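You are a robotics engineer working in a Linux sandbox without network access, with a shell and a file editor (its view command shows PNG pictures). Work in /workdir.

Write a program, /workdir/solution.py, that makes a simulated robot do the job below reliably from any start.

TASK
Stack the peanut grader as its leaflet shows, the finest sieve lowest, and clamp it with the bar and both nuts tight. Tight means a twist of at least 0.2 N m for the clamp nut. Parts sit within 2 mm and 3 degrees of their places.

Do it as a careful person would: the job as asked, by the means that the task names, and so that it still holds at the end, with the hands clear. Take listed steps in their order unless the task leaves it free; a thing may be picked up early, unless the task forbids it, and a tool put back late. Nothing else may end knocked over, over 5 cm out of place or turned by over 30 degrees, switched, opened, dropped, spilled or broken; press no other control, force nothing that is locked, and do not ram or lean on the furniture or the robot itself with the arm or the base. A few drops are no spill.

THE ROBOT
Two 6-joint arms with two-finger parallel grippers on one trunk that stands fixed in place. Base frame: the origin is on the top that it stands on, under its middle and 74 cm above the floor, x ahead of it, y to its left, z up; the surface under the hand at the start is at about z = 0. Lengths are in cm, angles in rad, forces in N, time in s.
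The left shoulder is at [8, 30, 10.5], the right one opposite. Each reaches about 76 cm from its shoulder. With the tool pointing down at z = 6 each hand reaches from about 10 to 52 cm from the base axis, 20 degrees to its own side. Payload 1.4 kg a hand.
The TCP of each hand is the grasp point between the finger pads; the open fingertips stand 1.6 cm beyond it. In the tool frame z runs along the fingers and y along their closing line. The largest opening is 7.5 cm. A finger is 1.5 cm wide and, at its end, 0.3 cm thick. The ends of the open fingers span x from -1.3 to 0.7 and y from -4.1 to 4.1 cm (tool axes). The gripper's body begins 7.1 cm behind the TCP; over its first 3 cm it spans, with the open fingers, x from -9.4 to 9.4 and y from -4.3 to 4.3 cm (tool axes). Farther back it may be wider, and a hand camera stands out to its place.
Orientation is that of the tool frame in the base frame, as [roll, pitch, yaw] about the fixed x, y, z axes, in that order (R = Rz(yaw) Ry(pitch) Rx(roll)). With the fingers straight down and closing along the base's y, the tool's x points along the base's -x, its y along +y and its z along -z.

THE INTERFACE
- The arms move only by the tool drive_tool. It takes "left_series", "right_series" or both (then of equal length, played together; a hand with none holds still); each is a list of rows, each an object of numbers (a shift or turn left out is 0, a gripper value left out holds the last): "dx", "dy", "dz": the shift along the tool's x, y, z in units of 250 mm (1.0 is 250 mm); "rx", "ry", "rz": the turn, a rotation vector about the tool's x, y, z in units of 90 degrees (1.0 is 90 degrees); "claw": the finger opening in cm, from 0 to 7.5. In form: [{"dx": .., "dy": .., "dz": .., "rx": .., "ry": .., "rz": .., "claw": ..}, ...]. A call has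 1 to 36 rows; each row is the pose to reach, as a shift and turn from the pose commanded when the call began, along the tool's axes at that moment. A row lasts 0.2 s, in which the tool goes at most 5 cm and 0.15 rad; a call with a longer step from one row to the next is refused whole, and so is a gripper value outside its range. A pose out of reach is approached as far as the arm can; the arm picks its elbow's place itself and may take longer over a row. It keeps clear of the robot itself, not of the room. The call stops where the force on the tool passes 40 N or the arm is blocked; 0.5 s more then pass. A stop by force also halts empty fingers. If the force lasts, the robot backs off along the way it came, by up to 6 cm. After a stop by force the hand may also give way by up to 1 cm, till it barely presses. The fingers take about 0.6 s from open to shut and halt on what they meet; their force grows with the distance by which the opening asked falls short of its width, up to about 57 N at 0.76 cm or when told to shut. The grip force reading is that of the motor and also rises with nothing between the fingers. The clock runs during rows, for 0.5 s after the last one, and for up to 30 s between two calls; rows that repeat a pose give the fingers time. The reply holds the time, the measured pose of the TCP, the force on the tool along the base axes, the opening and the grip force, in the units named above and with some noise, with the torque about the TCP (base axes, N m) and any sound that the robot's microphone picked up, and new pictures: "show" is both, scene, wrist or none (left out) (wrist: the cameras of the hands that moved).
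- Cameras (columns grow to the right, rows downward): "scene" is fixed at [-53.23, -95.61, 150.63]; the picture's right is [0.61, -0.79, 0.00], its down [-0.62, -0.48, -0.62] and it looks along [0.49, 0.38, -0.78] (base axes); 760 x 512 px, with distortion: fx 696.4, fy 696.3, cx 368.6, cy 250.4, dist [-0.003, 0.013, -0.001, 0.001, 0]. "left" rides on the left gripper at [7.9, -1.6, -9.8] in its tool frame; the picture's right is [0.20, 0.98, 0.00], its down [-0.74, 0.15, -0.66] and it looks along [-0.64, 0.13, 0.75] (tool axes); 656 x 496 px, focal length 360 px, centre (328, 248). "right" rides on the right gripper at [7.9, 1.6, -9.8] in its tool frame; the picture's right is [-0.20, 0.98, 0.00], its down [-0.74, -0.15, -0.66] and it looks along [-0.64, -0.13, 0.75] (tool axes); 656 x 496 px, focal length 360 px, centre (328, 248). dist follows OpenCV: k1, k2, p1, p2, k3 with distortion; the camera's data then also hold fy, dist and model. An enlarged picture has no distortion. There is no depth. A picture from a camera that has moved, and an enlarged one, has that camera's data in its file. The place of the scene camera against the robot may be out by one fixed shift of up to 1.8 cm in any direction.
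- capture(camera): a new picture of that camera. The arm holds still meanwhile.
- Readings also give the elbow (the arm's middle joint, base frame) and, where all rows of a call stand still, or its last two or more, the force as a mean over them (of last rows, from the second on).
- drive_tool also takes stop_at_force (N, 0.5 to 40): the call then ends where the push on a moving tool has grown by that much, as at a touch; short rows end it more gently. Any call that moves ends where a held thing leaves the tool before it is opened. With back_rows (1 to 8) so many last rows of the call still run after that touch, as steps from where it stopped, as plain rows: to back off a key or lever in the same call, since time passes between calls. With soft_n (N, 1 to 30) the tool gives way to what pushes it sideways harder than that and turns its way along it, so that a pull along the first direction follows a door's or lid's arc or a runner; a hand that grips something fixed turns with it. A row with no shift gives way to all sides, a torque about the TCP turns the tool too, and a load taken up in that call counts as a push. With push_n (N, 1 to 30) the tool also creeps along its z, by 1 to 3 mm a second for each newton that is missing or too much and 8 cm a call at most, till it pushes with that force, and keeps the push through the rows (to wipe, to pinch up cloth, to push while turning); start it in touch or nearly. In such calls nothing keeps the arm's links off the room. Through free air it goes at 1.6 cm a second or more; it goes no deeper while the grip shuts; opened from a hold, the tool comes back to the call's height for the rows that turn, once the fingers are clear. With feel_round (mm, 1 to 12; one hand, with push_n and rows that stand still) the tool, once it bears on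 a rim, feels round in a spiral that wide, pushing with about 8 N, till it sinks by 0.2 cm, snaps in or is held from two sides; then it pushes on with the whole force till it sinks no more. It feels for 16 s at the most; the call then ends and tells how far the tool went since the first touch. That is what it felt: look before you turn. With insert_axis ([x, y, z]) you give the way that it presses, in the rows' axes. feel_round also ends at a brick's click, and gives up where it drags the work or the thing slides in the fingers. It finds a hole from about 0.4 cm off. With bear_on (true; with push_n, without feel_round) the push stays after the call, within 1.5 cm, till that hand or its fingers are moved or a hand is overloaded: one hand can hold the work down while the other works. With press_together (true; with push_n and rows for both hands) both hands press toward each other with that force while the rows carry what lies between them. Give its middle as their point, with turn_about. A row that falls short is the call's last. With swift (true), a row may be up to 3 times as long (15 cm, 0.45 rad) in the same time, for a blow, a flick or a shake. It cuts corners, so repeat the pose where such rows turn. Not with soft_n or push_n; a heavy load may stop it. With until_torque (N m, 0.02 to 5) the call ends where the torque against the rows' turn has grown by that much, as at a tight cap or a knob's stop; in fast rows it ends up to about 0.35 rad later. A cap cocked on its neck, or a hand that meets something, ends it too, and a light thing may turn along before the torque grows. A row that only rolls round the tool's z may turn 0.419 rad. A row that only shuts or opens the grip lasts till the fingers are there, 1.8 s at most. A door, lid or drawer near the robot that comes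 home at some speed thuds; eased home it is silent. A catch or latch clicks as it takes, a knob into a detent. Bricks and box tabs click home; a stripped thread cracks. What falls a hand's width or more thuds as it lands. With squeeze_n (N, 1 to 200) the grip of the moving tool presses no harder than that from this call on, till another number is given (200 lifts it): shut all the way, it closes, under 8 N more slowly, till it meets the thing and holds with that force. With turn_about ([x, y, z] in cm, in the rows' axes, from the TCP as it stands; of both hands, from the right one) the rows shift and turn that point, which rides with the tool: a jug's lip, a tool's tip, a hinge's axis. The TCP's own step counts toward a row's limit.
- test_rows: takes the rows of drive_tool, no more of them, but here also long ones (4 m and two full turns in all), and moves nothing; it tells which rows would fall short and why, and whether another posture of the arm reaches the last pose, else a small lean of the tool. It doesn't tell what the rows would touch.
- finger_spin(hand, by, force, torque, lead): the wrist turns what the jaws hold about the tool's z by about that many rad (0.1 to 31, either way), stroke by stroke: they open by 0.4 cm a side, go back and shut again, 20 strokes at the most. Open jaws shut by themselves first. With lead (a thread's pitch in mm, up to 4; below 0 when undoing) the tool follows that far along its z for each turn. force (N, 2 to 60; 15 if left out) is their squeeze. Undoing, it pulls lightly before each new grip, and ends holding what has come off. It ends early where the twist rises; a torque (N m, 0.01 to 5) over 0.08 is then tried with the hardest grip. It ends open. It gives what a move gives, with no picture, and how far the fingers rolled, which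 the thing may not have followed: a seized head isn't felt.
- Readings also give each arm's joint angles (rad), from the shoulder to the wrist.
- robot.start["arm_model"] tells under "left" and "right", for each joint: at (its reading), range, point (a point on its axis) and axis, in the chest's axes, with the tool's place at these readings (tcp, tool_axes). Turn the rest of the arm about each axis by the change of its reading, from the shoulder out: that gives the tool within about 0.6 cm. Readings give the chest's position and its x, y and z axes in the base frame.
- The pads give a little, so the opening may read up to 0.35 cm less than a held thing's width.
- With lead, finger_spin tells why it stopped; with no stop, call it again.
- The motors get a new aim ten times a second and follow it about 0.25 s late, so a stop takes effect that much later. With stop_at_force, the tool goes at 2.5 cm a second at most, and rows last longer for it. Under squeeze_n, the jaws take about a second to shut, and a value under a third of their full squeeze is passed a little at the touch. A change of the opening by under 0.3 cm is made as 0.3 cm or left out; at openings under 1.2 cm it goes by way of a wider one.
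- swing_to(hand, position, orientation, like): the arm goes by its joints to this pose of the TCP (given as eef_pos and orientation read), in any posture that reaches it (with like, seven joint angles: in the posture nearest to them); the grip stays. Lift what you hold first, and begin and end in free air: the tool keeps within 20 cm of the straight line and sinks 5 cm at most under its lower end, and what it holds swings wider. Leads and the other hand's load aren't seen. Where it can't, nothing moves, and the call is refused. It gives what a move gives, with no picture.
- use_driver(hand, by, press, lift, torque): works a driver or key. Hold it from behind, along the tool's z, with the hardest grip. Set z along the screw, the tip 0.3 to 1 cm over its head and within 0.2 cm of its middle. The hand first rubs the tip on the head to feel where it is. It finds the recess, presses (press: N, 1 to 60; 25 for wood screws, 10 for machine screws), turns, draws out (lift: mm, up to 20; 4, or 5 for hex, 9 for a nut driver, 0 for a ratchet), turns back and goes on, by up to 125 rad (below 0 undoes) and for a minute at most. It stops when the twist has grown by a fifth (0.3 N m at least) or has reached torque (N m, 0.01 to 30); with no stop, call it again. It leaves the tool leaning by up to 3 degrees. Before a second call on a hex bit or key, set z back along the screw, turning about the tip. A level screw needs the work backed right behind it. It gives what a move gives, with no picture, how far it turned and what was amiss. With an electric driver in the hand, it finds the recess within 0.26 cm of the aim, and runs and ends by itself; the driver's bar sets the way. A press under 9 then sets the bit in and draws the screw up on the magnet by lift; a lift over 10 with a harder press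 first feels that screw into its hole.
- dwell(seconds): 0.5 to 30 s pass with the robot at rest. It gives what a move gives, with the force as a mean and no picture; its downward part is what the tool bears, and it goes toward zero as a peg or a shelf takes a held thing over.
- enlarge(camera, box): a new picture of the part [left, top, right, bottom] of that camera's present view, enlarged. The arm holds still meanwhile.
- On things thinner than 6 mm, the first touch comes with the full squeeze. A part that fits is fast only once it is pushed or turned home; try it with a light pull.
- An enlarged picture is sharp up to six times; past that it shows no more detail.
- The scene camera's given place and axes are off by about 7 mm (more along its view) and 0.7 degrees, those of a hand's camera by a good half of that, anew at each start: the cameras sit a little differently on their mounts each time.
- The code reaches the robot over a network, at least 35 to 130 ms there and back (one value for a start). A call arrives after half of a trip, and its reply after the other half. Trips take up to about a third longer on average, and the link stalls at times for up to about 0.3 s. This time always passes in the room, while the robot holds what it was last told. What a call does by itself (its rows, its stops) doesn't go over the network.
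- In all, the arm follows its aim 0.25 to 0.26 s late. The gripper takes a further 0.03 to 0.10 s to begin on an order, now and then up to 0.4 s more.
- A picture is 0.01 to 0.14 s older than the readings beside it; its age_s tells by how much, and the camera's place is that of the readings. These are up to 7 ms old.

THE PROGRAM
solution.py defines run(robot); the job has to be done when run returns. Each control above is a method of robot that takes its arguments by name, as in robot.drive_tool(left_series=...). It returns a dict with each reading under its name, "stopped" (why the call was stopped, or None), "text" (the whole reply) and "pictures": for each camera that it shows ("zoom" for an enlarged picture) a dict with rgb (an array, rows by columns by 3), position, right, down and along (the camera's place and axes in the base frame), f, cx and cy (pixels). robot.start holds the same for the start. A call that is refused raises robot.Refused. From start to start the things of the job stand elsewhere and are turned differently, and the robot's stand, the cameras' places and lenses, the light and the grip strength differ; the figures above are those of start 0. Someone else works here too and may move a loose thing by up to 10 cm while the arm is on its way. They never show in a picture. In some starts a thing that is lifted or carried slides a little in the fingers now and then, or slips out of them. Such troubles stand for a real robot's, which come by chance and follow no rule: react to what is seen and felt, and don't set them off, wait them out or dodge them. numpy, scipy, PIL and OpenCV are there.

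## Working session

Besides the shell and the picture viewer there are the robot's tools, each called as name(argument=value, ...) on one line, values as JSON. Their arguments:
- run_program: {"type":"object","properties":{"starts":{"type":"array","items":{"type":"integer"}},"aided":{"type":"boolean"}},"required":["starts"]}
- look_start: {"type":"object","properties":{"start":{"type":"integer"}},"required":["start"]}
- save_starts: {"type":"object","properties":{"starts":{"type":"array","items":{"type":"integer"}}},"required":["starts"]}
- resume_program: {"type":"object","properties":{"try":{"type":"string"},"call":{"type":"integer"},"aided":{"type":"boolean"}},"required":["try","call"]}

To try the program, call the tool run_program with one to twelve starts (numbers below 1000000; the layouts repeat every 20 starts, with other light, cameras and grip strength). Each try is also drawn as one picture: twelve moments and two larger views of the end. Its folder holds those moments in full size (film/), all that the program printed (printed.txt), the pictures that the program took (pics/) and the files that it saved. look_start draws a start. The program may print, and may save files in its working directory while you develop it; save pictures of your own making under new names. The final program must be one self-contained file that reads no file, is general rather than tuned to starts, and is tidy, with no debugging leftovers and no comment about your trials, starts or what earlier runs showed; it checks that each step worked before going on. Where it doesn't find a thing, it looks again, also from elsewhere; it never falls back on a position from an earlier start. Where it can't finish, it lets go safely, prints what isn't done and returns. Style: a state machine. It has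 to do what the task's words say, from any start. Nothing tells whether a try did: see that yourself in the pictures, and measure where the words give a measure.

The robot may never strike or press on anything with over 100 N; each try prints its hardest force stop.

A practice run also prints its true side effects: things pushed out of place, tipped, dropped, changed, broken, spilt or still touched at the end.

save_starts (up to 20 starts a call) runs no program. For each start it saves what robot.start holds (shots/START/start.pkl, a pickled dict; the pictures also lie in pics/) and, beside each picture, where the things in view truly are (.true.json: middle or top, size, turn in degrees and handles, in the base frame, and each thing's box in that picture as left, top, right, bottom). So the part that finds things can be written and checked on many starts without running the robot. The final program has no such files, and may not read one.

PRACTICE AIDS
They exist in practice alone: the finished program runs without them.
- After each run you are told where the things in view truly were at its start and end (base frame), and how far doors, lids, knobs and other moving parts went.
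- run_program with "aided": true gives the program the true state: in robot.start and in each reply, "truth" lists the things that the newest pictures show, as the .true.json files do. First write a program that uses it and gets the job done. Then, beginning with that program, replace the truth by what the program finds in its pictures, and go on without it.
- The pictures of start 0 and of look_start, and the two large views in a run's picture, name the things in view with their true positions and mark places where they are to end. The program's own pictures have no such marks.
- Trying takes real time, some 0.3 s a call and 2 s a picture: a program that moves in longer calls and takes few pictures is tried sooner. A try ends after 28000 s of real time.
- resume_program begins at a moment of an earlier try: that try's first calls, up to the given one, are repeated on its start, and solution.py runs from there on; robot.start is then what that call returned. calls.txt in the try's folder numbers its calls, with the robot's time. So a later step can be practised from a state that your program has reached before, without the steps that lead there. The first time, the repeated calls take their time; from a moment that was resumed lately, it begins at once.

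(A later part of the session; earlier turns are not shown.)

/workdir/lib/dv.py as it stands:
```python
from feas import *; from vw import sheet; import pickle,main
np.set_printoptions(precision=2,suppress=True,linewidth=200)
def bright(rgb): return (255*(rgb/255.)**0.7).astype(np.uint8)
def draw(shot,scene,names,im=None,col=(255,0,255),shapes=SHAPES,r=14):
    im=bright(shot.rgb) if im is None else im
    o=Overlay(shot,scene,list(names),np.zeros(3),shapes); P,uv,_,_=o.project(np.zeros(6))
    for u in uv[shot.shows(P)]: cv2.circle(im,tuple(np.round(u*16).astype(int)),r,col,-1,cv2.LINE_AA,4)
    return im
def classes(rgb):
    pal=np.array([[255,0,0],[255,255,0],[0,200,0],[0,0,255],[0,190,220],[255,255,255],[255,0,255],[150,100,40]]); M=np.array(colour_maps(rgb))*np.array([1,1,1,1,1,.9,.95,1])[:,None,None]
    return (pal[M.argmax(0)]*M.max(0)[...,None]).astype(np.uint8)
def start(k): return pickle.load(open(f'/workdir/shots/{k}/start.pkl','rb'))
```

```bash
cd /workdir; cat src/50_vision.py
```

```text
# ---------------------------------------------------------------------------------------------------
# Vision: shapes are laid over pictures, scored by their edges and colours, and fitted

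DIRECTIONS = 8
GRADIENT_STEP = np.float32(1e-4)
COLOURS = ("red", "yellow", "green", "blue", "slate", "steel", "black", "wood")
TINTS = {"pan": (35, 0.15), "blue": (223, 0.55), "green": (110, 0.5), "yellow": (44, 0.85), "red": (4, 0.8)}


def ramp(value, zero, one):
    return np.clip((value - zero) / (one - zero), 0, 1)


def white_balance(rgb):
    """Gains that make the pale parts of a picture grey."""
    pixels = rgb.reshape(-1, 3).astype(np.float32) + 1
    pale = pixels[(pixels.min(1) > 0.76 * pixels.max(1)) & (pixels.max(1) > 90) & (pixels.max(1) < 250)]
    if len(pale) < 2000:
        return np.ones(3, np.float32)
    return np.median(pale.mean(1, keepdims=True) / pale, axis=0)


def colour_maps(rgb):
    """How well each pixel matches each of COLOURS, from 0 to 1."""
    hue, saturation, value = cv2.split(cv2.cvtColor(cv2.GaussianBlur(rgb.astype(np.float32) / 255, (0, 0), 1.0),
                                                    cv2.COLOR_RGB2HSV))

    def near(middle, width):
        return ramp(np.abs(wrap(hue - middle, 360)), width + 8, width)

    lit = ramp(value, 0.06, 0.12)
    yellow = near(50, 11) * ramp(saturation + 0.02 * (hue - 42), 0.72, 0.86) * lit
    surround = cv2.resize(cv2.blur(cv2.dilate(value[::4, ::4], np.ones((15, 15))), (9, 9)), value.shape[::-1])
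    dark = ramp(value / np.maximum(surround, 0.35), 0.42, 0.28)
    return [near(0, 11) * ramp(saturation, 0.45, 0.6) * lit, yellow,
            near(112, 32) * ramp(saturation, 0.33, 0.47) * lit, near(222, 18) * ramp(saturation, 0.25, 0.55) * lit,
            near(205, 40) * ramp(saturation, 0.03, 0.12) * ramp(saturation, 0.62, 0.5) * ramp(value, 0.8, 0.65) * lit,
            ramp(saturation, 0.36, 0.22) * (1 - dark), dark * ramp(saturation * value, 0.14, 0.07),
            near(35, 12) * ramp(saturation, 0.22, 0.34) * (1 - yellow) * lit]


def camera_pose(picture):
    left, _, right = np.linalg.svd(np.column_stack([picture["right"], picture["down"], picture["along"]]))
    return pose(left @ right, picture["position"])


class Shot:
    """A picture with its camera's pose; parts that the robot covers can be blanked."""

    def __init__(self, picture, camera, gains):
        self.rgb, self.focal, self.camera, self.gains = picture["rgb"], picture["f"], camera, gains
        self.centre = np.array([picture["cx"], picture["cy"]]) - 0.5
        smooth = cv2.GaussianBlur(np.log(self.rgb.astype(np.float32) + 20), (0, 0), 0.9)
        self.gradient = [(cv2.Scharr(smooth, -1, dx, 1 - dx) / 32 / GRADIENT_STEP).astype(np.int16) for dx in (1, 0)]
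        self.free = np.pad(np.ones(np.subtract(self.rgb.shape[:2], 6), np.uint8), 3)
        self.pyramid = []
        self.arm = self.joints = None

    def pixels(self, points):
        local = apply(inverse(self.camera), points)
        return self.centre + self.focal * local[..., :2] / np.maximum(local[..., 2:], 0.5)

    def depth(self, points):
        return (points - self.camera[:3, 3]) @ self.camera[:3, 2]

    def shows(self, points):
        column, row = np.clip(np.round(self.pixels(points)), 0, np.subtract(self.free.shape[::-1], 1)).astype(int).T
        return (self.free[row, column] > 0) & (self.depth(points) > 2)

    def silhouette(self, points, border):
        """Which pixels the convex hull of some points covers, with a border."""
        hull, mask = cv2.convexHull(self.pixels(points).astype(np.int32)), np.zeros_like(self.free)
        cv2.fillConvexPoly(mask, hull, 1)
        return cv2.polylines(mask, [hull], True, 1, 2 * border) > 0

    def blank_balls(self, balls):
        for ball, pixel, depth in zip(balls, self.pixels(balls[:, :3]), self.depth(balls[:, :3])):
            if depth > 2 * ball[3]:
                cv2.circle(self.free, pixel.astype(int).tolist(), int(self.focal * ball[3] / depth), 0, -1)

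    def maps(self, level):
        """Evidence for each edge direction and colour, at the picture's size halved level times."""
        if not self.pyramid:
            gradient = [part * GRADIENT_STEP for part in self.gradient]
            edges = [edge_strength(*gradient, np.cos(angle), np.sin(angle))[0]
                     for angle in np.linspace(0, np.pi, DIRECTIONS, endpoint=False, dtype=np.float32)]
            edges = [(edge / (edge + 0.04) * self.free).astype(np.float32) for edge in edges]
            colours, free = colour_maps(self.rgb * self.gains), self.free.astype(np.float32)
            for _ in range(6):
                edges = [cv2.dilate(edge, np.ones((3, 3))) for edge in edges]
                soft = np.array([cv2.GaussianBlur(edge, (0, 0), 1.0) for edge in edges])
                layers = np.concatenate([soft - 0.5 * soft.mean(0) - 0.15, np.array(colours) - 0.5]) * free
                self.pyramid.append(np.pad((100 * layers).astype(np.int8), ((0, 0), (1, 1), (1, 1))))
                edges = [edge[::2, ::2] for edge in edges]
                colours, free = [cv2.pyrDown(colour.astype(np.float32)) for colour in colours], cv2.pyrDown(free)
        return self.pyramid[min(level, 5)], 2 ** min(level, 5)

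    def nearest_edges(self, pixels, normals, reach):
        """For each pixel, how far along its normal an edge lies, and how clear that edge is."""
        shifts = np.arange(-reach - 1, reach + 1.01, 0.5)
        where = (pixels[:, None] + normals[:, None] * shifts[:, None]).astype(np.float32)
        gradient = [cv2.remap(part, where, None, cv2.INTER_LINEAR) * GRADIENT_STEP for part in self.gradient]
        strength, across = edge_strength(*gradient, normals[:, None, :1], normals[:, None, 1:])
        peaks = np.zeros_like(strength)
        peaks[:, 2:-2] = strength[:, 2:-2] * (across[:, 2:-2] >= across[:, 3:-1]) * (across[:, 2:-2] > across[:, 1:-3])
        clear = peaks / (peaks + 0.03) * (peaks > 0.008)
        rows, best = np.arange(len(pixels)), np.maximum((clear * np.exp(-(shifts / reach) ** 2)).argmax(1), 2)
        before, peak, after = (across[rows, best + step] for step in (-2, 0, 2))
        fine = np.clip(0.5 * (after - before) / np.maximum(2 * peak - before - after, 1e-6), -0.5, 0.5)
        return shifts[best] + fine, clear[rows, best]


def edge_strength(dx, dy, cos, sin):
    across, along = (np.sqrt(np.einsum("...i,...i", part, part)) for part in (dx * cos + dy * sin, dx * sin - dy * cos))
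    return np.maximum(across - 1.3 * along, 0), across


class Overlay:
    """What a shot would show of some things in a scene, moved as one about a pivot.

    A cropped one leaves out what lies beyond the picture, so that nothing is gained by moving into view.
    """

    def __init__(self, shot, scene, names, pivot, shapes=SHAPES, cropped=False):
        self.shot, self.pivot = shot, pose(np.eye(3), pivot)
        eye = shot.camera[:3, 3]
        rows, layers, weights = [], [], []
        for name in names:
            shape, frame = shapes[name], scene[name]
            lines = shape.edges + [flanks(tube, apply(inverse(frame), eye), count) for tube, count in shape.outlines]
            for label, part in [("edge", np.vstack(lines))] + list(shape.spots.items()):
                rows.append(np.hstack([apply(frame, part[:, :3]), part[:, 3:] @ frame[:3, :3].T]))
                layer = -1 if label.endswith("edge") else DIRECTIONS + COLOURS.index(label.split()[-1])
                weight = (2.5 if layer < 0 else 1.0) * (-0.5 if label.startswith("not") else 1.0)
                layers.append(np.full(len(part), layer))
                weights.append(np.full(len(part), weight))
        rows, layers, weights = np.vstack(rows), np.concatenate(layers), np.concatenate(weights)
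        own = np.ones(len(rows), bool)
        for name in names:
            own &= ~hidden(shapes[name].solids, scene[name], rows[:, :3], eye)
        for layer, weight in set(zip(layers, weights)):
            group = (layers == layer) & (weights == weight)
            weights[group] /= max(1, (group & own).sum())
        self.edge_count = (own & (layers < 0) & (weights > 0)).sum()
        for name in set(scene) - set(names) - {"board"}:
            own &= ~hidden(shapes[name].solids, scene[name], rows[:, :3], eye)
        own &= shot.depth(rows[:, :3]) > 2
        if cropped:
            own &= (np.abs(shot.pixels(rows[:, :3]) - shot.centre) < np.divide(shot.free.shape[::-1], 2) + 15).all(1)
        self.points, self.tangents = rows[own, :3] - pivot, rows[own, 3:]
        self.layers, self.weights = layers[own], weights[own]
        self.is_edge = self.layers < 0
        normals = self.project(np.zeros(6))[2]
        self.layers[self.is_edge] = np.round(bearing(normals) * DIRECTIONS / np.pi) % DIRECTIONS
        self.is_edge &= self.weights > 0

    def project(self, step):
        """The edge points' places, pixels and normals, and how their pixels move along these with the step."""
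        frame, shot = nudged(self.pivot, step), self.shot
        points = apply(frame, self.points[self.is_edge])
        pixels = shot.pixels(points)
        normals = (shot.pixels(points + 0.01 * self.tangents[self.is_edge] @ frame[:3, :3].T) - pixels)[:, ::-1] * [1, -1]
        normals /= norm(normals)[:, None] + 1e-12
        rates = np.column_stack([normals * shot.focal, -((pixels - shot.centre) * normals).sum(1)])
        rates = rates @ shot.camera[:3, :3].T / np.maximum(shot.depth(points), 2)[:, None]
        return points, pixels, normals, np.hstack([rates, np.cross(points - frame[:3, 3], rates)])

    def evidence(self, steps, tolerance, colour=1.0):
        """How much the picture's edges, and its colours by that share, speak for each step, allowing for so many pixels."""
        maps, scale = self.shot.maps(int(max(0, round(np.log2(tolerance / 2)))))
        lens = np.column_stack([np.eye(3)[:, :2] * self.shot.focal / scale, [*(self.shot.centre / scale + 1.5), 1]])
        matrices = (lens @ (inverse(self.shot.camera) @ nudged(self.pivot, steps))[:, :3]).astype(np.float32)
        homogeneous = np.vstack([self.points.T, np.ones(len(self.points))]).astype(np.float32)
        u, v, w = (matrices[:, row] @ homogeneous for row in range(3))
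        w = np.maximum(w, 0.5)
        _, height, width = maps.shape
        cells = np.clip(v / w, 0, height - 1).astype(np.int32) * width + np.clip(u / w, 0, width - 1).astype(np.int32)
        weights = np.where(self.layers < DIRECTIONS, 0.01, 0.01 * colour) * self.weights
        return maps.ravel()[cells + (self.layers * height * width).astype(np.int32)] @ weights.astype(np.float32)

    def is_other_ring(self, name, step):
        """Whether the wall's hue and saturation are nearer to those of another ring than to those of the one named."""
        points = apply(nudged(self.pivot, step), self.points[(self.layers >= DIRECTIONS) & (self.weights > 0)])
        column, row = self.shot.pixels(points[self.shot.shows(points)]).round().astype(int).T
        if name not in TINTS or len(row) < 6:
            return False
        rgb = np.median(self.shot.rgb[row, column], axis=0) * self.shot.gains / 255
        hue, saturation, _ = cv2.cvtColor(np.float32([[rgb]]), cv2.COLOR_RGB2HSV)[0, 0]
        apart = {ring: abs(tint[1] * np.exp(1j * (tint[0] - hue) * DEG) - saturation) for ring, tint in TINTS.items()}
        return apart[name] > min(apart.values()) + 0.1

    def polish(self, step, prior, reaches=(4, 3, 2, 2)):
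        """Fit the edges from a nearby step; prior is the inverse covariance of steps about zero."""
        information, matched = prior, np.zeros(0)
        for reach in reaches:
            points, pixels, normals, rates = self.project(step)
            shown = self.shot.shows(points)
            if shown.sum() < 8:
                return Fit(step, np.linalg.inv(prior))
            noise = np.hypot(0.6, 0.025 * self.shot.focal / self.shot.depth(points[shown]))
            gaps, clear = self.shot.nearest_edges(pixels[shown], normals[shown], max(reach, round(np.median(noise))))
            rates, change = rates[shown], np.zeros(6)
            for _ in range(3):
                misfit = (gaps - rates @ change) / noise
                weights = clear / noise ** 2 / (1 + (2 * misfit / reach) ** 2) * min(1, 40 / len(gaps))
                information = prior + rates.T @ (rates * weights[:, None])
                change = np.linalg.solve(information, rates.T @ (weights * gaps) - prior @ step)
            step = offset(self.pivot, nudged(nudged(self.pivot, step), change))
            matched = np.minimum(1, 2 * clear) * (np.abs(misfit) < 1.5)
        evidence, sharpness = (self.evidence(step[None], 2 * np.median(noise), colour)[0] for colour in (1.0, 0.25))
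        return Fit(step, np.linalg.inv(information), evidence, sharpness, matched.mean(), len(matched) / self.edge_count)

    def swarm(self, covariance, metric, colour):
        """The steps that the picture speaks for most, narrowed down from coarse to fine."""
        prior, tolerance = np.linalg.inv(covariance), 2.0
        while np.linalg.det(np.eye(6) + covariance @ metric / tolerance ** 2) > 60 ** 2:
            tolerance *= 2
        steps = 1.2 * RANDOM.normal(size=(2500, 6)) @ np.linalg.cholesky(covariance).T
        while tolerance >= 2:
            jitter = np.linalg.cholesky(np.linalg.inv(2 * prior + 2 * metric / tolerance ** 2)).T
            for scale in (1.0, 0.6):
                scores = self.evidence(steps, tolerance, colour) - unlikeliness(steps, prior)
                best = steps[np.argsort(-scores)[:60 if tolerance > 2 else 20]]
                children = best[RANDOM.integers(len(best), size=700)] + scale * RANDOM.normal(size=(700, 6)) @ jitter
                steps = np.vstack([best, children])
            tolerance /= 2
        return list(best[::4])

    def neighbours(self, step, prior, metric):
        """Promising steps a few pixels from this one and from each other; edges that run side by side are easily mixed up."""
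        jitter = np.linalg.cholesky(np.linalg.inv(prior / 4 + metric / 6)).T
        steps = step + RANDOM.normal(size=(1500, 6)) @ jitter * RANDOM.uniform(0.3, 1.5, (1500, 1))
        chosen = [step]
        for other in steps[np.argsort(unlikeliness(steps, prior) - self.evidence(steps, 2, 0.0))[:300]]:
            apart = chosen - other
            if len(chosen) <= 8 and ((apart @ metric) * apart).sum(1).min() > 1.5 ** 2:
                chosen.append(other)
        return chosen[1:]


def unlikeliness(steps, prior):
    return 0.004 * ((steps @ prior) * steps).sum(-1)


@dataclass
class Fit:
    """A step of a shape, its covariance, the evidence for it, and the shares of edges matched and in view.

    Evidence and merit tell what a thing is; sharpness and closeness, which trust colours less, tell just where.
    """
    step: np.ndarray
    covariance: np.ndarray
    evidence: float = -1.0
    sharpness: float = -1.0
    matched: float = 0.0
    seen: float = 0.0
    frame: np.ndarray = None
    mistaken: bool = False

    @property
    def merit(self):
        return self.evidence + 1.5 * self.matched * self.seen

    @property
    def closeness(self):
        return self.sharpness + 1.5 * self.matched * self.seen


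def spread(shift, lift, tilt, yaw):
    return np.diag(np.square([shift, shift, lift, tilt * DEG, tilt * DEG, yaw * DEG]))


def locate(shot, scene, names, covariance, frame=None, shapes=SHAPES, rough=False):
    """Find things near their places in the scene; covariance is that of the frame that they move with."""
    frame = scene[names[0]] if frame is None else frame
    overlay = Overlay(shot, scene, names, frame[:3, 3], shapes, cropped=names == ["bar"] and not rough)
    prior = np.linalg.inv(covariance)
    points, _, _, rates = overlay.project(np.zeros(6))
    inside = norm(shot.pixels(points) - shot.centre) < 1.3 * norm(shot.centre)
    if inside.sum() < 8:
        return Fit(np.zeros(6), covariance, frame=frame)
    metric = rates[inside].T @ rates[inside] / inside.sum()

    def worth(fit):
        return (fit.merit if rough else fit.closeness) - unlikeliness(fit.step, prior)

    steps = overlay.swarm(covariance, metric, 1.0) + ([] if rough else overlay.swarm(covariance, metric, 0.0))
    fit = max((overlay.polish(step, prior) for step in steps), key=worth)
    if not rough:
        fit = max([fit] + [overlay.polish(step, prior, (3, 2, 2)) for step in overlay.neighbours(fit.step, prior, metric)], key=worth)
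    found = nudged(frame, fit.step)
    moved = scene | {name: found @ inverse(frame) @ scene[name] for name in names}
    last = Overlay(shot, moved, names, found[:3, 3], shapes)
    last.points = apply(pose(frame[:3, :3] @ found[:3, :3].T, np.zeros(3)), last.points)
    last.tangents, last.pivot = last.tangents @ found[:3, :3] @ frame[:3, :3].T, overlay.pivot
    fit = last.polish(fit.step, prior, (3, 2, 2))
    fit.frame, fit.mistaken = nudged(frame, fit.step), last.is_other_ring(names[0], fit.step)
    return fit


def attitudes(name, tumbled=False):
    """The orientations in which to look for a thing: upright, or if it is round also leaning, on its side and upside down."""
    if name == "board":
        return turn(2, np.arange(80, 101, 2.5) * DEG)
    if not SHAPES[name].round:
        return turn(2, np.arange(-90, 90, 7.5) * DEG)
    rings = ((0, 1), (18, 6), (45, 8), (90, 12), (160, 6), (180, 1)) if tumbled else ((0, 1),)
    return np.concatenate([turn(2, np.arange(count) * 2 * np.pi / count) @ turn(1, tilt * DEG) for tilt, count in rings])


def scan(shots, name, middle, half, z, count=4, tumbled=False, world=None):
    """The likeliest poses of a thing at height z within a rectangle, best first.

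    With a world, z counts from the board or the table, and only places that are open to the thing count.
    """
    shape = SHAPES[name]
    pace = min(1.0, 0.3 * shape.radius) * (2 if name == "board" else 1)
    cell = 14.0
    across = np.arange(pace / 2 - cell / 2, cell / 2, pace)
    steps = np.zeros((len(across) ** 2, 6))
    steps[:, :2] = np.column_stack(grid(across, across))
    hits = []
    counts = np.ceil(2 * np.asarray(half) / cell)
    for x, y in zip(*grid(*(centre + cell * (np.arange(n) - (n - 1) / 2) for centre, n in zip(middle, counts)))):
        place = np.array([x, y, z])
        views = [(shot, 1.0) for shot in shots]
        if world is not None:
            steps[:, 2] = BOARD_TOP * (edge_gap(world.things["board"], place + steps[:, :3]) > -0.4 * shape.radius)
            views = [(shot, clarity(shot, place + steps[:, :3])) for shot in shots]
            views = [(shot, weights) for shot, weights in views if weights.max() > 0.1]
        for rot in attitudes(name, tumbled) if views else ():
            sag = (shape.radius if shape.round else 0) * norm(rot[:2, 2]) + shape.height * max(0, -rot[2, 2])
            frame, scores = pose(rot, place + sag * UP), 0
            for shot, weights in views:
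                tolerance = max(2.0, 0.8 * pace * shot.focal / max(norm(place - shot.camera[:3, 3]), 12))
                scores += weights * Overlay(shot, {name: frame}, [name], place).evidence(steps, tolerance)
            frames = shifted(frame, steps[:, :3])
            scores *= (world is None or world.is_open(name, frames)) / (0.5 + sum(weights for _, weights in views))
            hits += [(scores[index], frames[index]) for index in np.argsort(-scores)[:3] if scores[index] > 0]
    poses = []
    for _, frame in sorted(hits, key=lambda hit: -hit[0])[:300]:
        if len(poses) < count and all(norm(offset(frame, kept) * [1, 1, 0, 7, 7, 7]) > 2.5 for kept in poses):
            poses.append(frame)
    return poses


def finger_shape(opening):
    """The outline of the two fingers, in the tool's frame."""
    corners = np.array([[0.68, -0.04, 1.31], [-0.58, -0.03, 1.22], [-4.66, 0.2, -3.31], [0.71, 0.26, 1.5],
                        [0.73, 0.76, -1.3], [0.69, 2.39, -5.11], [0.73, 0.34, -5.51]]) + [0, opening / 2, 0]
    lines = ((0, 1, 5), (1, 2, 20), (3, 4, 16), (4, 5, 20), (0, 6, 10))
    return Shape([], [segment(corners[a] * [1, side, 1], corners[b] * [1, side, 1], count)
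                      for side in (1, -1) for a, b, count in lines], [], {})


def gripper_hulls(opening):
    """Convex pieces that cover the gripper as its own camera sees it, in the tool's frame."""
    levels = ((1.6, -0.6, 0.3), (-1.3, -2.9, 0.78), (-5.4, -6.5, 2.65), (-6.5, -7.5, 2.75))
    hulls = [[(x, side * (opening / 2 + y), z) for z, far, thick in pair for x in (0.73, far) for y in (0, thick)]
             for side in (1, -1) for pair in zip(levels, levels[1:])]
    half = max(4.3, opening / 2 + 2.7)
    return [np.array(hull) for hull in hulls + [list(zip(*grid([0.75, -9.4], [-half, half], [-5.6, -7.5])))]]
```

```bash
cd /workdir; python lib/vf.py 046_start150 -c 780 782 783 786 789 792; cp view/a.png view/b.png; python lib/vf.py 046_start150 s140 s141
```

```text
(no output)
```

View /workdir/view/b.png

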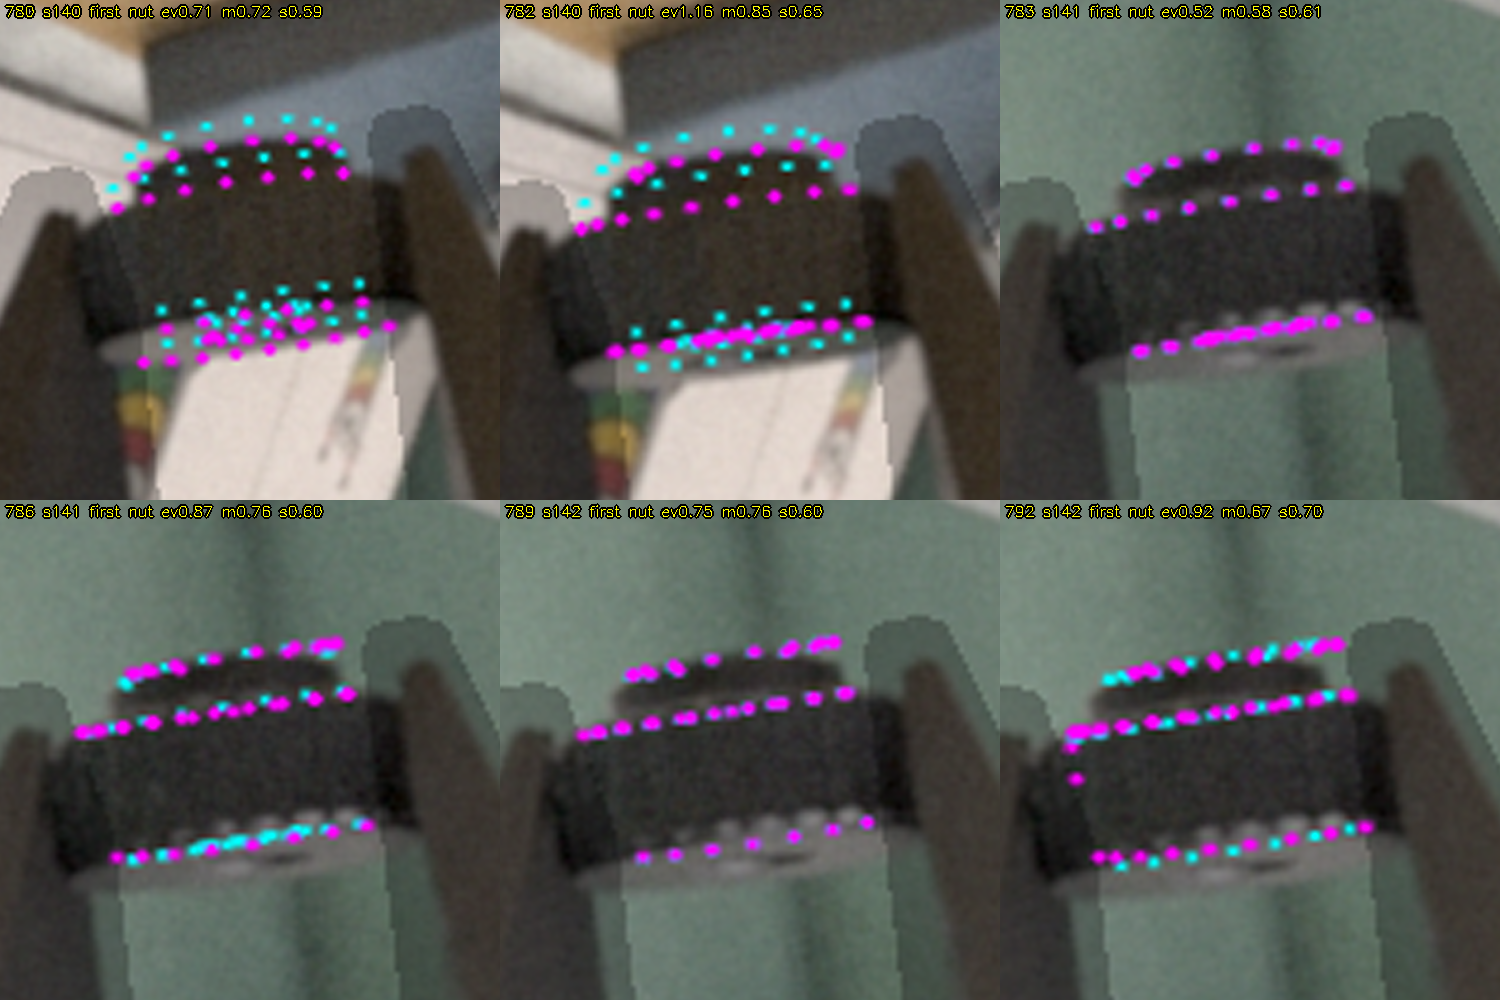

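View /workdir/view/a.png

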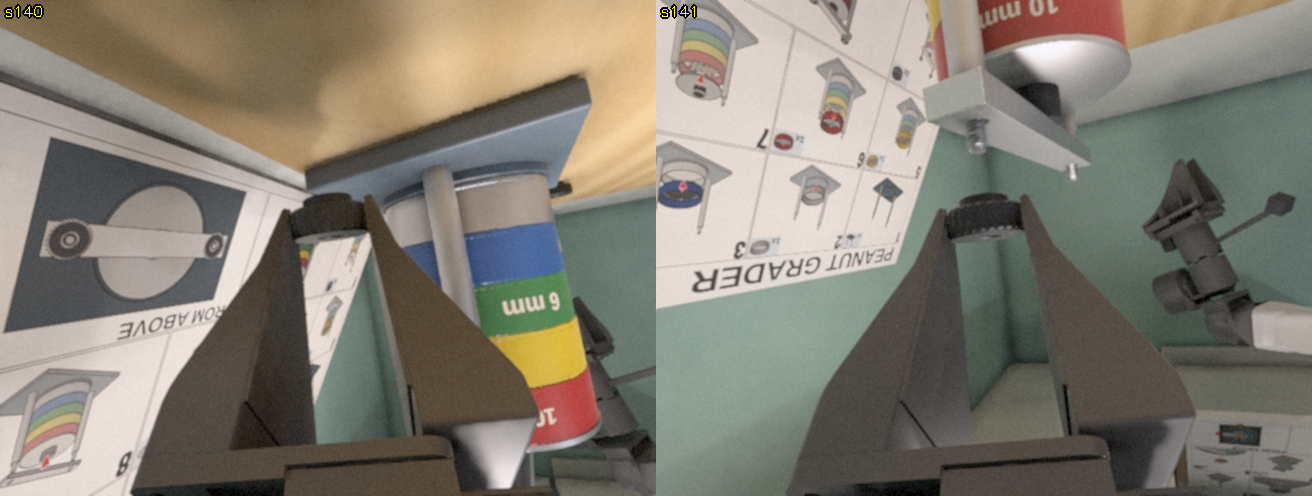

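```bash
cd /workdir; awk '/grasp second nut \[684\]/{f=1} f{print; n++} n>75{exit}' runs/046_start129/log.txt | cut -c1-170 | grep -v "^        fit 1[0-9]* s[0-9]* second nut ev.* seen 1.00" ; grep -n "def nut_shape" -A22 src/20_shapes.py; grep -n "def clamped" -A14 src/*.py
```

```text
grasp second nut [684] t=1414 cpu=132 real=2384
        settle 1 calls [ 0.01 -0.1  -0.28] -> [-0.03 -0.12 -0.07] [-0.02  0.12 -0.08]
        fit 1131 s205 second nut ev 1.02 cl 1.78 m 0.77 seen 0.85 step [ 0.03 -0.87 -0.15] [ 0.78 -0.46 -0.  ]
        fit 1132 s205 second nut ev 0.28 cl 0.73 m 0.74 seen 0.41 step [ 0.35  0.7  -0.99] [ 3.54 -1.6  -0.  ]
    shut [689] 2.63
        fit 1133 s206 second nut ev 0.78 cl 1.11 m 0.67 seen 0.53 step [0.02 0.06 0.28] [ 0.29 -0.49  0.04]
        fit 1134 s206 second nut ev 0.71 cl 1.13 m 0.75 seen 0.53 step [0.03 0.06 0.28] [ 0.05 -0.58  0.04]
        fit 1135 s206 second nut ev 0.72 cl 1.12 m 0.72 seen 0.53 step [0.04 0.04 0.29] [ 0.02 -0.65  0.06]
carry second nut [691] t=1424 cpu=133 real=2397
    stroke left lean 65 -20..-85 merit 5.3
        fit 1136 s207 second nut ev 0.88 cl 1.30 m 0.80 seen 0.53 step [-0.01  0.02  0.01] [0.2  0.02 0.01]
        fit 1137 s207 second nut ev 0.83 cl 1.28 m 0.84 seen 0.52 step [-0.09  0.05 -0.01] [ 0.28 -0.03  0.02]
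        fit 1138 s207 posts+ ev 0.54 cl 0.65 m 0.69 seen 0.31 step [ 0.03 -0.13 -0.01] [-0.1  -0.14 -0.12]
        fit 1139 s207 posts+ ev 0.53 cl 0.64 m 0.69 seen 0.31 step [ 0.1  -0.21 -0.01] [-0.29 -0.21 -0.04]
    sight [693] [ 0.06 -0.11 -2.68] [-0.15 -0.66 -0.01] load [0.7  0.01 1.34] F [-6.0, 7.1, -5.5] TRUE [ 6.16  0.46 21.65] tilt 0
align second nut [693] t=1429 cpu=134 real=2406
        fit 1140 s208 second nut ev 0.87 cl 1.30 m 0.81 seen 0.53 step [-0.01  0.01 -0.  ] [ 0.21 -0.02  0.01]
        fit 1141 s208 second nut ev 0.82 cl 1.28 m 0.84 seen 0.52 step [-0.08  0.05 -0.02] [ 0.26 -0.14  0.02]
        fit 1142 s208 posts+ ev 0.54 cl 0.67 m 0.73 seen 0.31 step [ 0.02 -0.1  -0.  ] [-0.1  -0.1  -0.05]
    sight [694] [ 0.08 -0.1  -2.69] [-0.19 -0.67  0.02] load [0.71 0.01 1.33] F [-4.8, 6.4, -4.8] TRUE [ 6.16  0.46 21.65] tilt 0
        settle 5 calls [ 0.08 -0.14  0.05] -> [-0.07 -0.06 -0.02] [ 0.12 -0.03  0.  ]
        fit 1143 s209 second nut ev 0.86 cl 1.29 m 0.81 seen 0.53 step [-0.    0.02  0.  ] [-0.14 -0.46  0.03]
        fit 1144 s209 second nut ev 0.85 cl 1.32 m 0.83 seen 0.51 step [-0.07  0.06 -0.01] [-0.6  -1.54  0.04]
        fit 1145 s209 posts+ ev 0.53 cl 0.73 m 0.70 seen 0.32 step [-0.23 -0.12  0.03] [-0.34  0.11  0.52]
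        fit 1146 s209 posts+ ev 0.48 cl 0.71 m 0.66 seen 0.32 step [-0.27 -0.15  0.03] [-0.41  0.19  0.64]
    sight [701] [-0.21  0.02 -1.57] [0.65 1.65 0.54] load [0.74 0.02 1.29] F [-1.7, 2.0, -2.7] TRUE [ 6.22  0.36 20.55] tilt 3
        settle 5 calls [-0.17  0.    0.01] -> [-0.05 -0.04 -0.12] [ 0.23 -0.04 -0.28]
        fit 1147 s210 second nut ev 0.84 cl 1.23 m 0.77 seen 0.51 step [-0.    0.02 -0.  ] [-0.02 -0.1   0.01]
        fit 1148 s210 second nut ev 0.86 cl 1.32 m 0.81 seen 0.53 step [-0.08  0.05 -0.01] [-0.17 -0.35  0.02]
        fit 1149 s210 posts+ ev 0.57 cl 0.74 m 0.74 seen 0.31 step [-0.22 -0.11  0.  ] [-0.08 -0.09  0.32]
    sight [707] [-0.09 -0.14 -1.63] [ 0.58  0.13 -0.28] load [0.79 0.02 1.23] F [0.4, 0.6, 1.5] TRUE [ 6.16  0.46 20.65] tilt 0
        settle 3 calls [-0.08 -0.15 -0.07] -> [ 0.   -0.01  0.08] [-0.07 -0.11  0.1 ]
        fit 1150 s211 second nut ev 0.84 cl 1.29 m 0.83 seen 0.51 step [-0.    0.02  0.  ] [ 0.   -0.05  0.  ]
        fit 1151 s211 second nut ev 0.85 cl 1.32 m 0.81 seen 0.53 step [-0.06  0.05 -0.01] [-0.1  -0.27  0.  ]
        fit 1152 s211 posts+ ev 0.57 cl 0.75 m 0.75 seen 0.31 step [-0.22 -0.12 -0.  ] [-0.03  0.05  0.17]
    sight [711] [ 0.06 -0.06 -1.49] [0.03 0.37 0.18] load [0.83 0.03 1.17] F [-4.9, 5.0, -3.8] TRUE [ 6.16  0.36 20.45] tilt 0
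start_nut second nut [711] t=1451 cpu=135 real=2442
        fit 1153 s212 second nut ev 0.81 cl 1.29 m 0.86 seen 0.51 step [ 0.    0.01 -0.  ] [-0.07 -0.18 -0.  ]
        fit 1154 s212 second nut ev 0.83 cl 1.34 m 0.88 seen 0.53 step [-0.05  0.05 -0.01] [-0.24 -0.42 -0.01]
        fit 1155 s212 posts+ ev 0.70 cl 0.75 m 0.57 seen 0.34 step [0.24 0.14 0.15] [ 0.13 -0.24  0.08]
        fit 1156 s212 posts+ ev 0.71 cl 0.81 m 0.70 seen 0.34 step [-0.06  0.2   0.16] [ 0.07 -0.3   0.26]
    sight [714] [ 0.13  0.18 -1.23] [ 0.98  1.67 11.5 ] load [0.87 0.02 1.12] F [4.9, -5.7, 4.1] TRUE [ 6.34  0.15 20.25] tilt 0
    relax [714] twist 0.1 F [4.9, -5.7, 4.1] grip 29.1
      [716 drive_tool] None the left tool went since the first touch: [-0.22, 0.15, -0.08]
    felt [716] t=1476
        fit 1157 s213 second nut ev -1.00 cl -1.00 m 0.00 seen 0.00 step [ 0.01 -0.01 -0.01] [-0.34 -0.37  0.27]
        fit 1158 s213 second nut ev 0.39 cl 0.42 m 0.65 seen 0.18 step [-0.13  0.09  0.25] [ 1.5   2.43 -0.06]
        fit 1159 s213 second nut ev 0.45 cl 0.59 m 0.92 seen 0.20 step [-0.01  0.07  0.2 ] [ 5.34  7.6  -0.15]
        fit 1160 s213 second nut ev 0.42 cl 0.60 m 0.92 seen 0.22 step [-0.03  0.11  0.11] [ 6.89 10.04 -0.27]
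        fit 1161 s213 posts+ ev 0.06 cl 0.15 m 0.62 seen 0.09 step [ 0.07 -0.13  0.22] [-0.18 -0.22 -0.03]
        fit 1162 s213 stand+ ev -0.02 cl 0.08 m 0.80 seen 0.04 step [ 0.11 -0.35  0.23] [-0.89 -0.42 -0.41]
        fit 1163 s213 stand+ ev 0.01 cl 0.07 m 0.77 seen 0.04 step [-0.02 -0.    0.  ] [ 0.   -0.07  0.4 ]
        fit 1164 s213 stand+ ev 0.38 cl 0.12 m 0.23 seen 0.27 step [-0.27 -1.91 -2.2 ] [ 0.62 -3.19  0.39]
        fit 1165 s213 stand+ ev 0.82 cl 0.47 m 0.31 seen 0.28 step [-0.6   0.24  0.06] [-0.77 -1.32  2.39]
        fit 1166 s213 stand+ ev 0.57 cl 0.41 m 0.28 seen 0.38 step [-3.27 -3.12  1.17] [ 1.26 -2.44 -2.05]
        fit 1167 s213 stand+ ev 0.35 cl 0.35 m 0.28 seen 0.38 step [ 0.34 -0.19 -0.13] [-0.81  1.42  2.11]
        fit 1168 s213 stand+ ev 0.45 cl 0.44 m 0.25 seen 0.39 step [ 2.69 -0.18  0.32] [-0.99  0.03  4.43]
        fit 1169 s213 stand+ ev 0.47 cl 0.42 m 0.25 seen 0.39 step [ 0.1  -0.02  0.01] [-0.08 -0.17  0.15]
        fit 1170 s213 stand+ ev 0.46 cl 0.41 m 0.26 seen 0.39 step [-0.02 -2.62  1.12] [ 0.62  0.1  -2.3 ]
        fit 1171 s213 stand+ ev 0.51 cl 0.45 m 0.29 seen 0.39 step [ 0.01 -0.26  0.02] [-0.62 -0.14  0.08]
  TROUBLE the stand is out of sight
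recover second nut [718] t=1478 cpu=137 real=2551
        fit 1172 s214 second nut ev 0.87 cl 1.08 m 0.58 seen 0.52 step [ 0.01  0.01 -0.01] [ 0.27 -0.12 -0.  ]
        fit 1173 s214 second nut ev 0.95 cl 1.30 m 0.79 seen 0.50 step [-0.05  0.04 -0.14] [ 2.01  3.31 -0.09]
        fit 1174 s214 second nut ev 0.97 cl 1.33 m 0.82 seen 0.50 step [-0.1   0.08 -0.18] [ 2.15  3.68 -0.11]
carry second nut [720] t=1482 cpu=138 real=2567
    stroke left lean 65 -20..-85 merit 5.3
        fit 1175 s215 second nut ev 0.95 cl 1.33 m 0.83 seen 0.50 step [ 0.    0.01 -0.  ] [-0.01  0.03 -0.02]
        fit 1176 s215 second nut ev 0.93 cl 1.30 m 0.80 seen 0.50 step [-0.02  0.02 -0.01] [ 0.01 -0.14 -0.03]
        fit 1177 s215 posts+ ev 0.84 cl 0.89 m 0.75 seen 0.38 step [0.16 0.01 0.02] [ 0.04 -0.3  -0.29]
    sight [722] [ 0.25  0.02 -2.61] [-0.26 -0.54 -0.16] load [1.02 0.01 0.68] F [-0.6, 0.6, 2.5] TRUE [ 6.54  0.13 21.65] tilt 0
align second nut [722] t=1485 cpu=138 real=2572
        fit 1178 s216 second nut ev 0.95 cl 1.28 m 0.77 seen 0.50 step [ 0.    0.01 -0.  ] [-0.01 -0.12 -0.03]
        fit 1179 s216 second nut ev 0.97 cl 1.33 m 0.77 seen 0.52 step [-0.02  0.03 -0.01] [-0.09 -0.31 -0.04]
        fit 1180 s216 second nut ev 0.97 cl 1.30 m 0.74 seen 0.52 step [-0.06  0.04 -0.03] [-0.13 -0.53 -0.04]
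        fit 1181 s216 second nut ev 0.91 cl 1.34 m 0.84 seen 0.52 step [ 0.27 -0.02  0.09] [ 0.96  4.65 -0.1 ]
139:def nut_shape():
140-    head = Tube(0.43, NUT_RADIUS, 0.4, NUT_HEIGHT)
141-    return Shape([head, Tube(0.43, 0.85, 0, 0.4)],
142-                 [circle(1.37, NUT_HEIGHT - 0.01, 28), circle(1.37, 0.41, 28), circle(0.83, 0, 16), circle(0.42, NUT_HEIGHT - 0.03, 10)],
143-                 [(head, 4)],
144-                 {"black": np.vstack([circle(0.9, NUT_HEIGHT, 10), circle(NUT_RADIUS, 0.9, 12), circle(1.1, 0.4, 10)]),
145-                  "not black": np.vstack([circle(2.2, 0, 12), circle(2.2, NUT_HEIGHT, 12)])},
146-                 np.column_stack([circle(0.7, 0.7, 6)[:, :3], np.full(6, 0.7)]), NUT_HEIGHT, NUT_RADIUS)
147-
148-
149-def stand_shape():
150-    posts = [Tube(0, 0.69, PLATE_TOP, SHOULDER, x) for x in (POST_X, -POST_X)]
151-    studs = [Tube(0, 0.39, SHOULDER, POST_TOP - 0.3, x) for x in (POST_X, -POST_X)]
152-    edges = [rectangle(9.46, 6.21, PLATE_TOP - GRAZE, 30, 20), rectangle(9.46, 6.21, 0, 15, 10)]
153-    edges += [circle(radius, z, 32) for radius in (4.74, 5.24) for z in (PLATE_TOP, PLATE_TOP + COLLAR)]
154-    edges += [circle(radius, z, 10, x) for x in (POST_X, -POST_X)
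155-              for radius, z in ((0.69, SHOULDER), (0.69, PLATE_TOP), (0.3, POST_TOP))]
156-    slate = [rectangle(8.6, 5.5, PLATE_TOP, 8, 5), circle(3.0, PLATE_TOP, 10)]
157-    return Shape([Box(9.46, 6.21, 0, PLATE_TOP - GRAZE), Tube(4.74, 5.24, 1.0, PLATE_TOP + COLLAR)] + posts + studs,
158-                 edges, [(post, 24) for post in posts] + [(stud, 4) for stud in studs],
159-                 {"slate": np.vstack(slate), "not slate": rectangle(10.6, 7.3, 0, 9, 6)},
160-                 None, POST_TOP, 11.4, False)
161-
src/40_plans.py:226:def clamped(load):
src/40_plans.py-227-    """The load's pose nearest to the one noted that the shut fingers allow: square between them, and centred."""
src/40_plans.py-228-    frame = load.frame
src/40_plans.py-229-    for axis in (2, 0) if load.name == "bar" else (2,):
src/40_plans.py-230-        along = frame[:3, axis]
src/40_plans.py-231-        frame = nudged(frame, np.r_[0, 0, 0, np.cross(along, along * [1, 0, 1] / norm(along * [1, 0, 1]))])
src/40_plans.py-232-    return shifted(frame, [0, np.sign(frame[1, 3]) * WALL_MIDDLE * is_ring(load.name) - frame[1, 3], 0])
src/40_plans.py-233-
src/40_plans.py-234-
src/40_plans.py-235-def tool_for(load, goal, hold):
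src/40_plans.py-236-    """The tool's pose that brings the load to a goal, held about as planned."""
src/40_plans.py-237-    yaw = bearing((hold @ load.frame)[:3, 0])
src/40_plans.py-238-    return goal @ flat(0, 0, 0, yaw if SHAPES[load.name].round else np.pi * np.round(yaw / np.pi)) @ inverse(load.frame)
src/40_plans.py-239-
src/40_plans.py-240-
```

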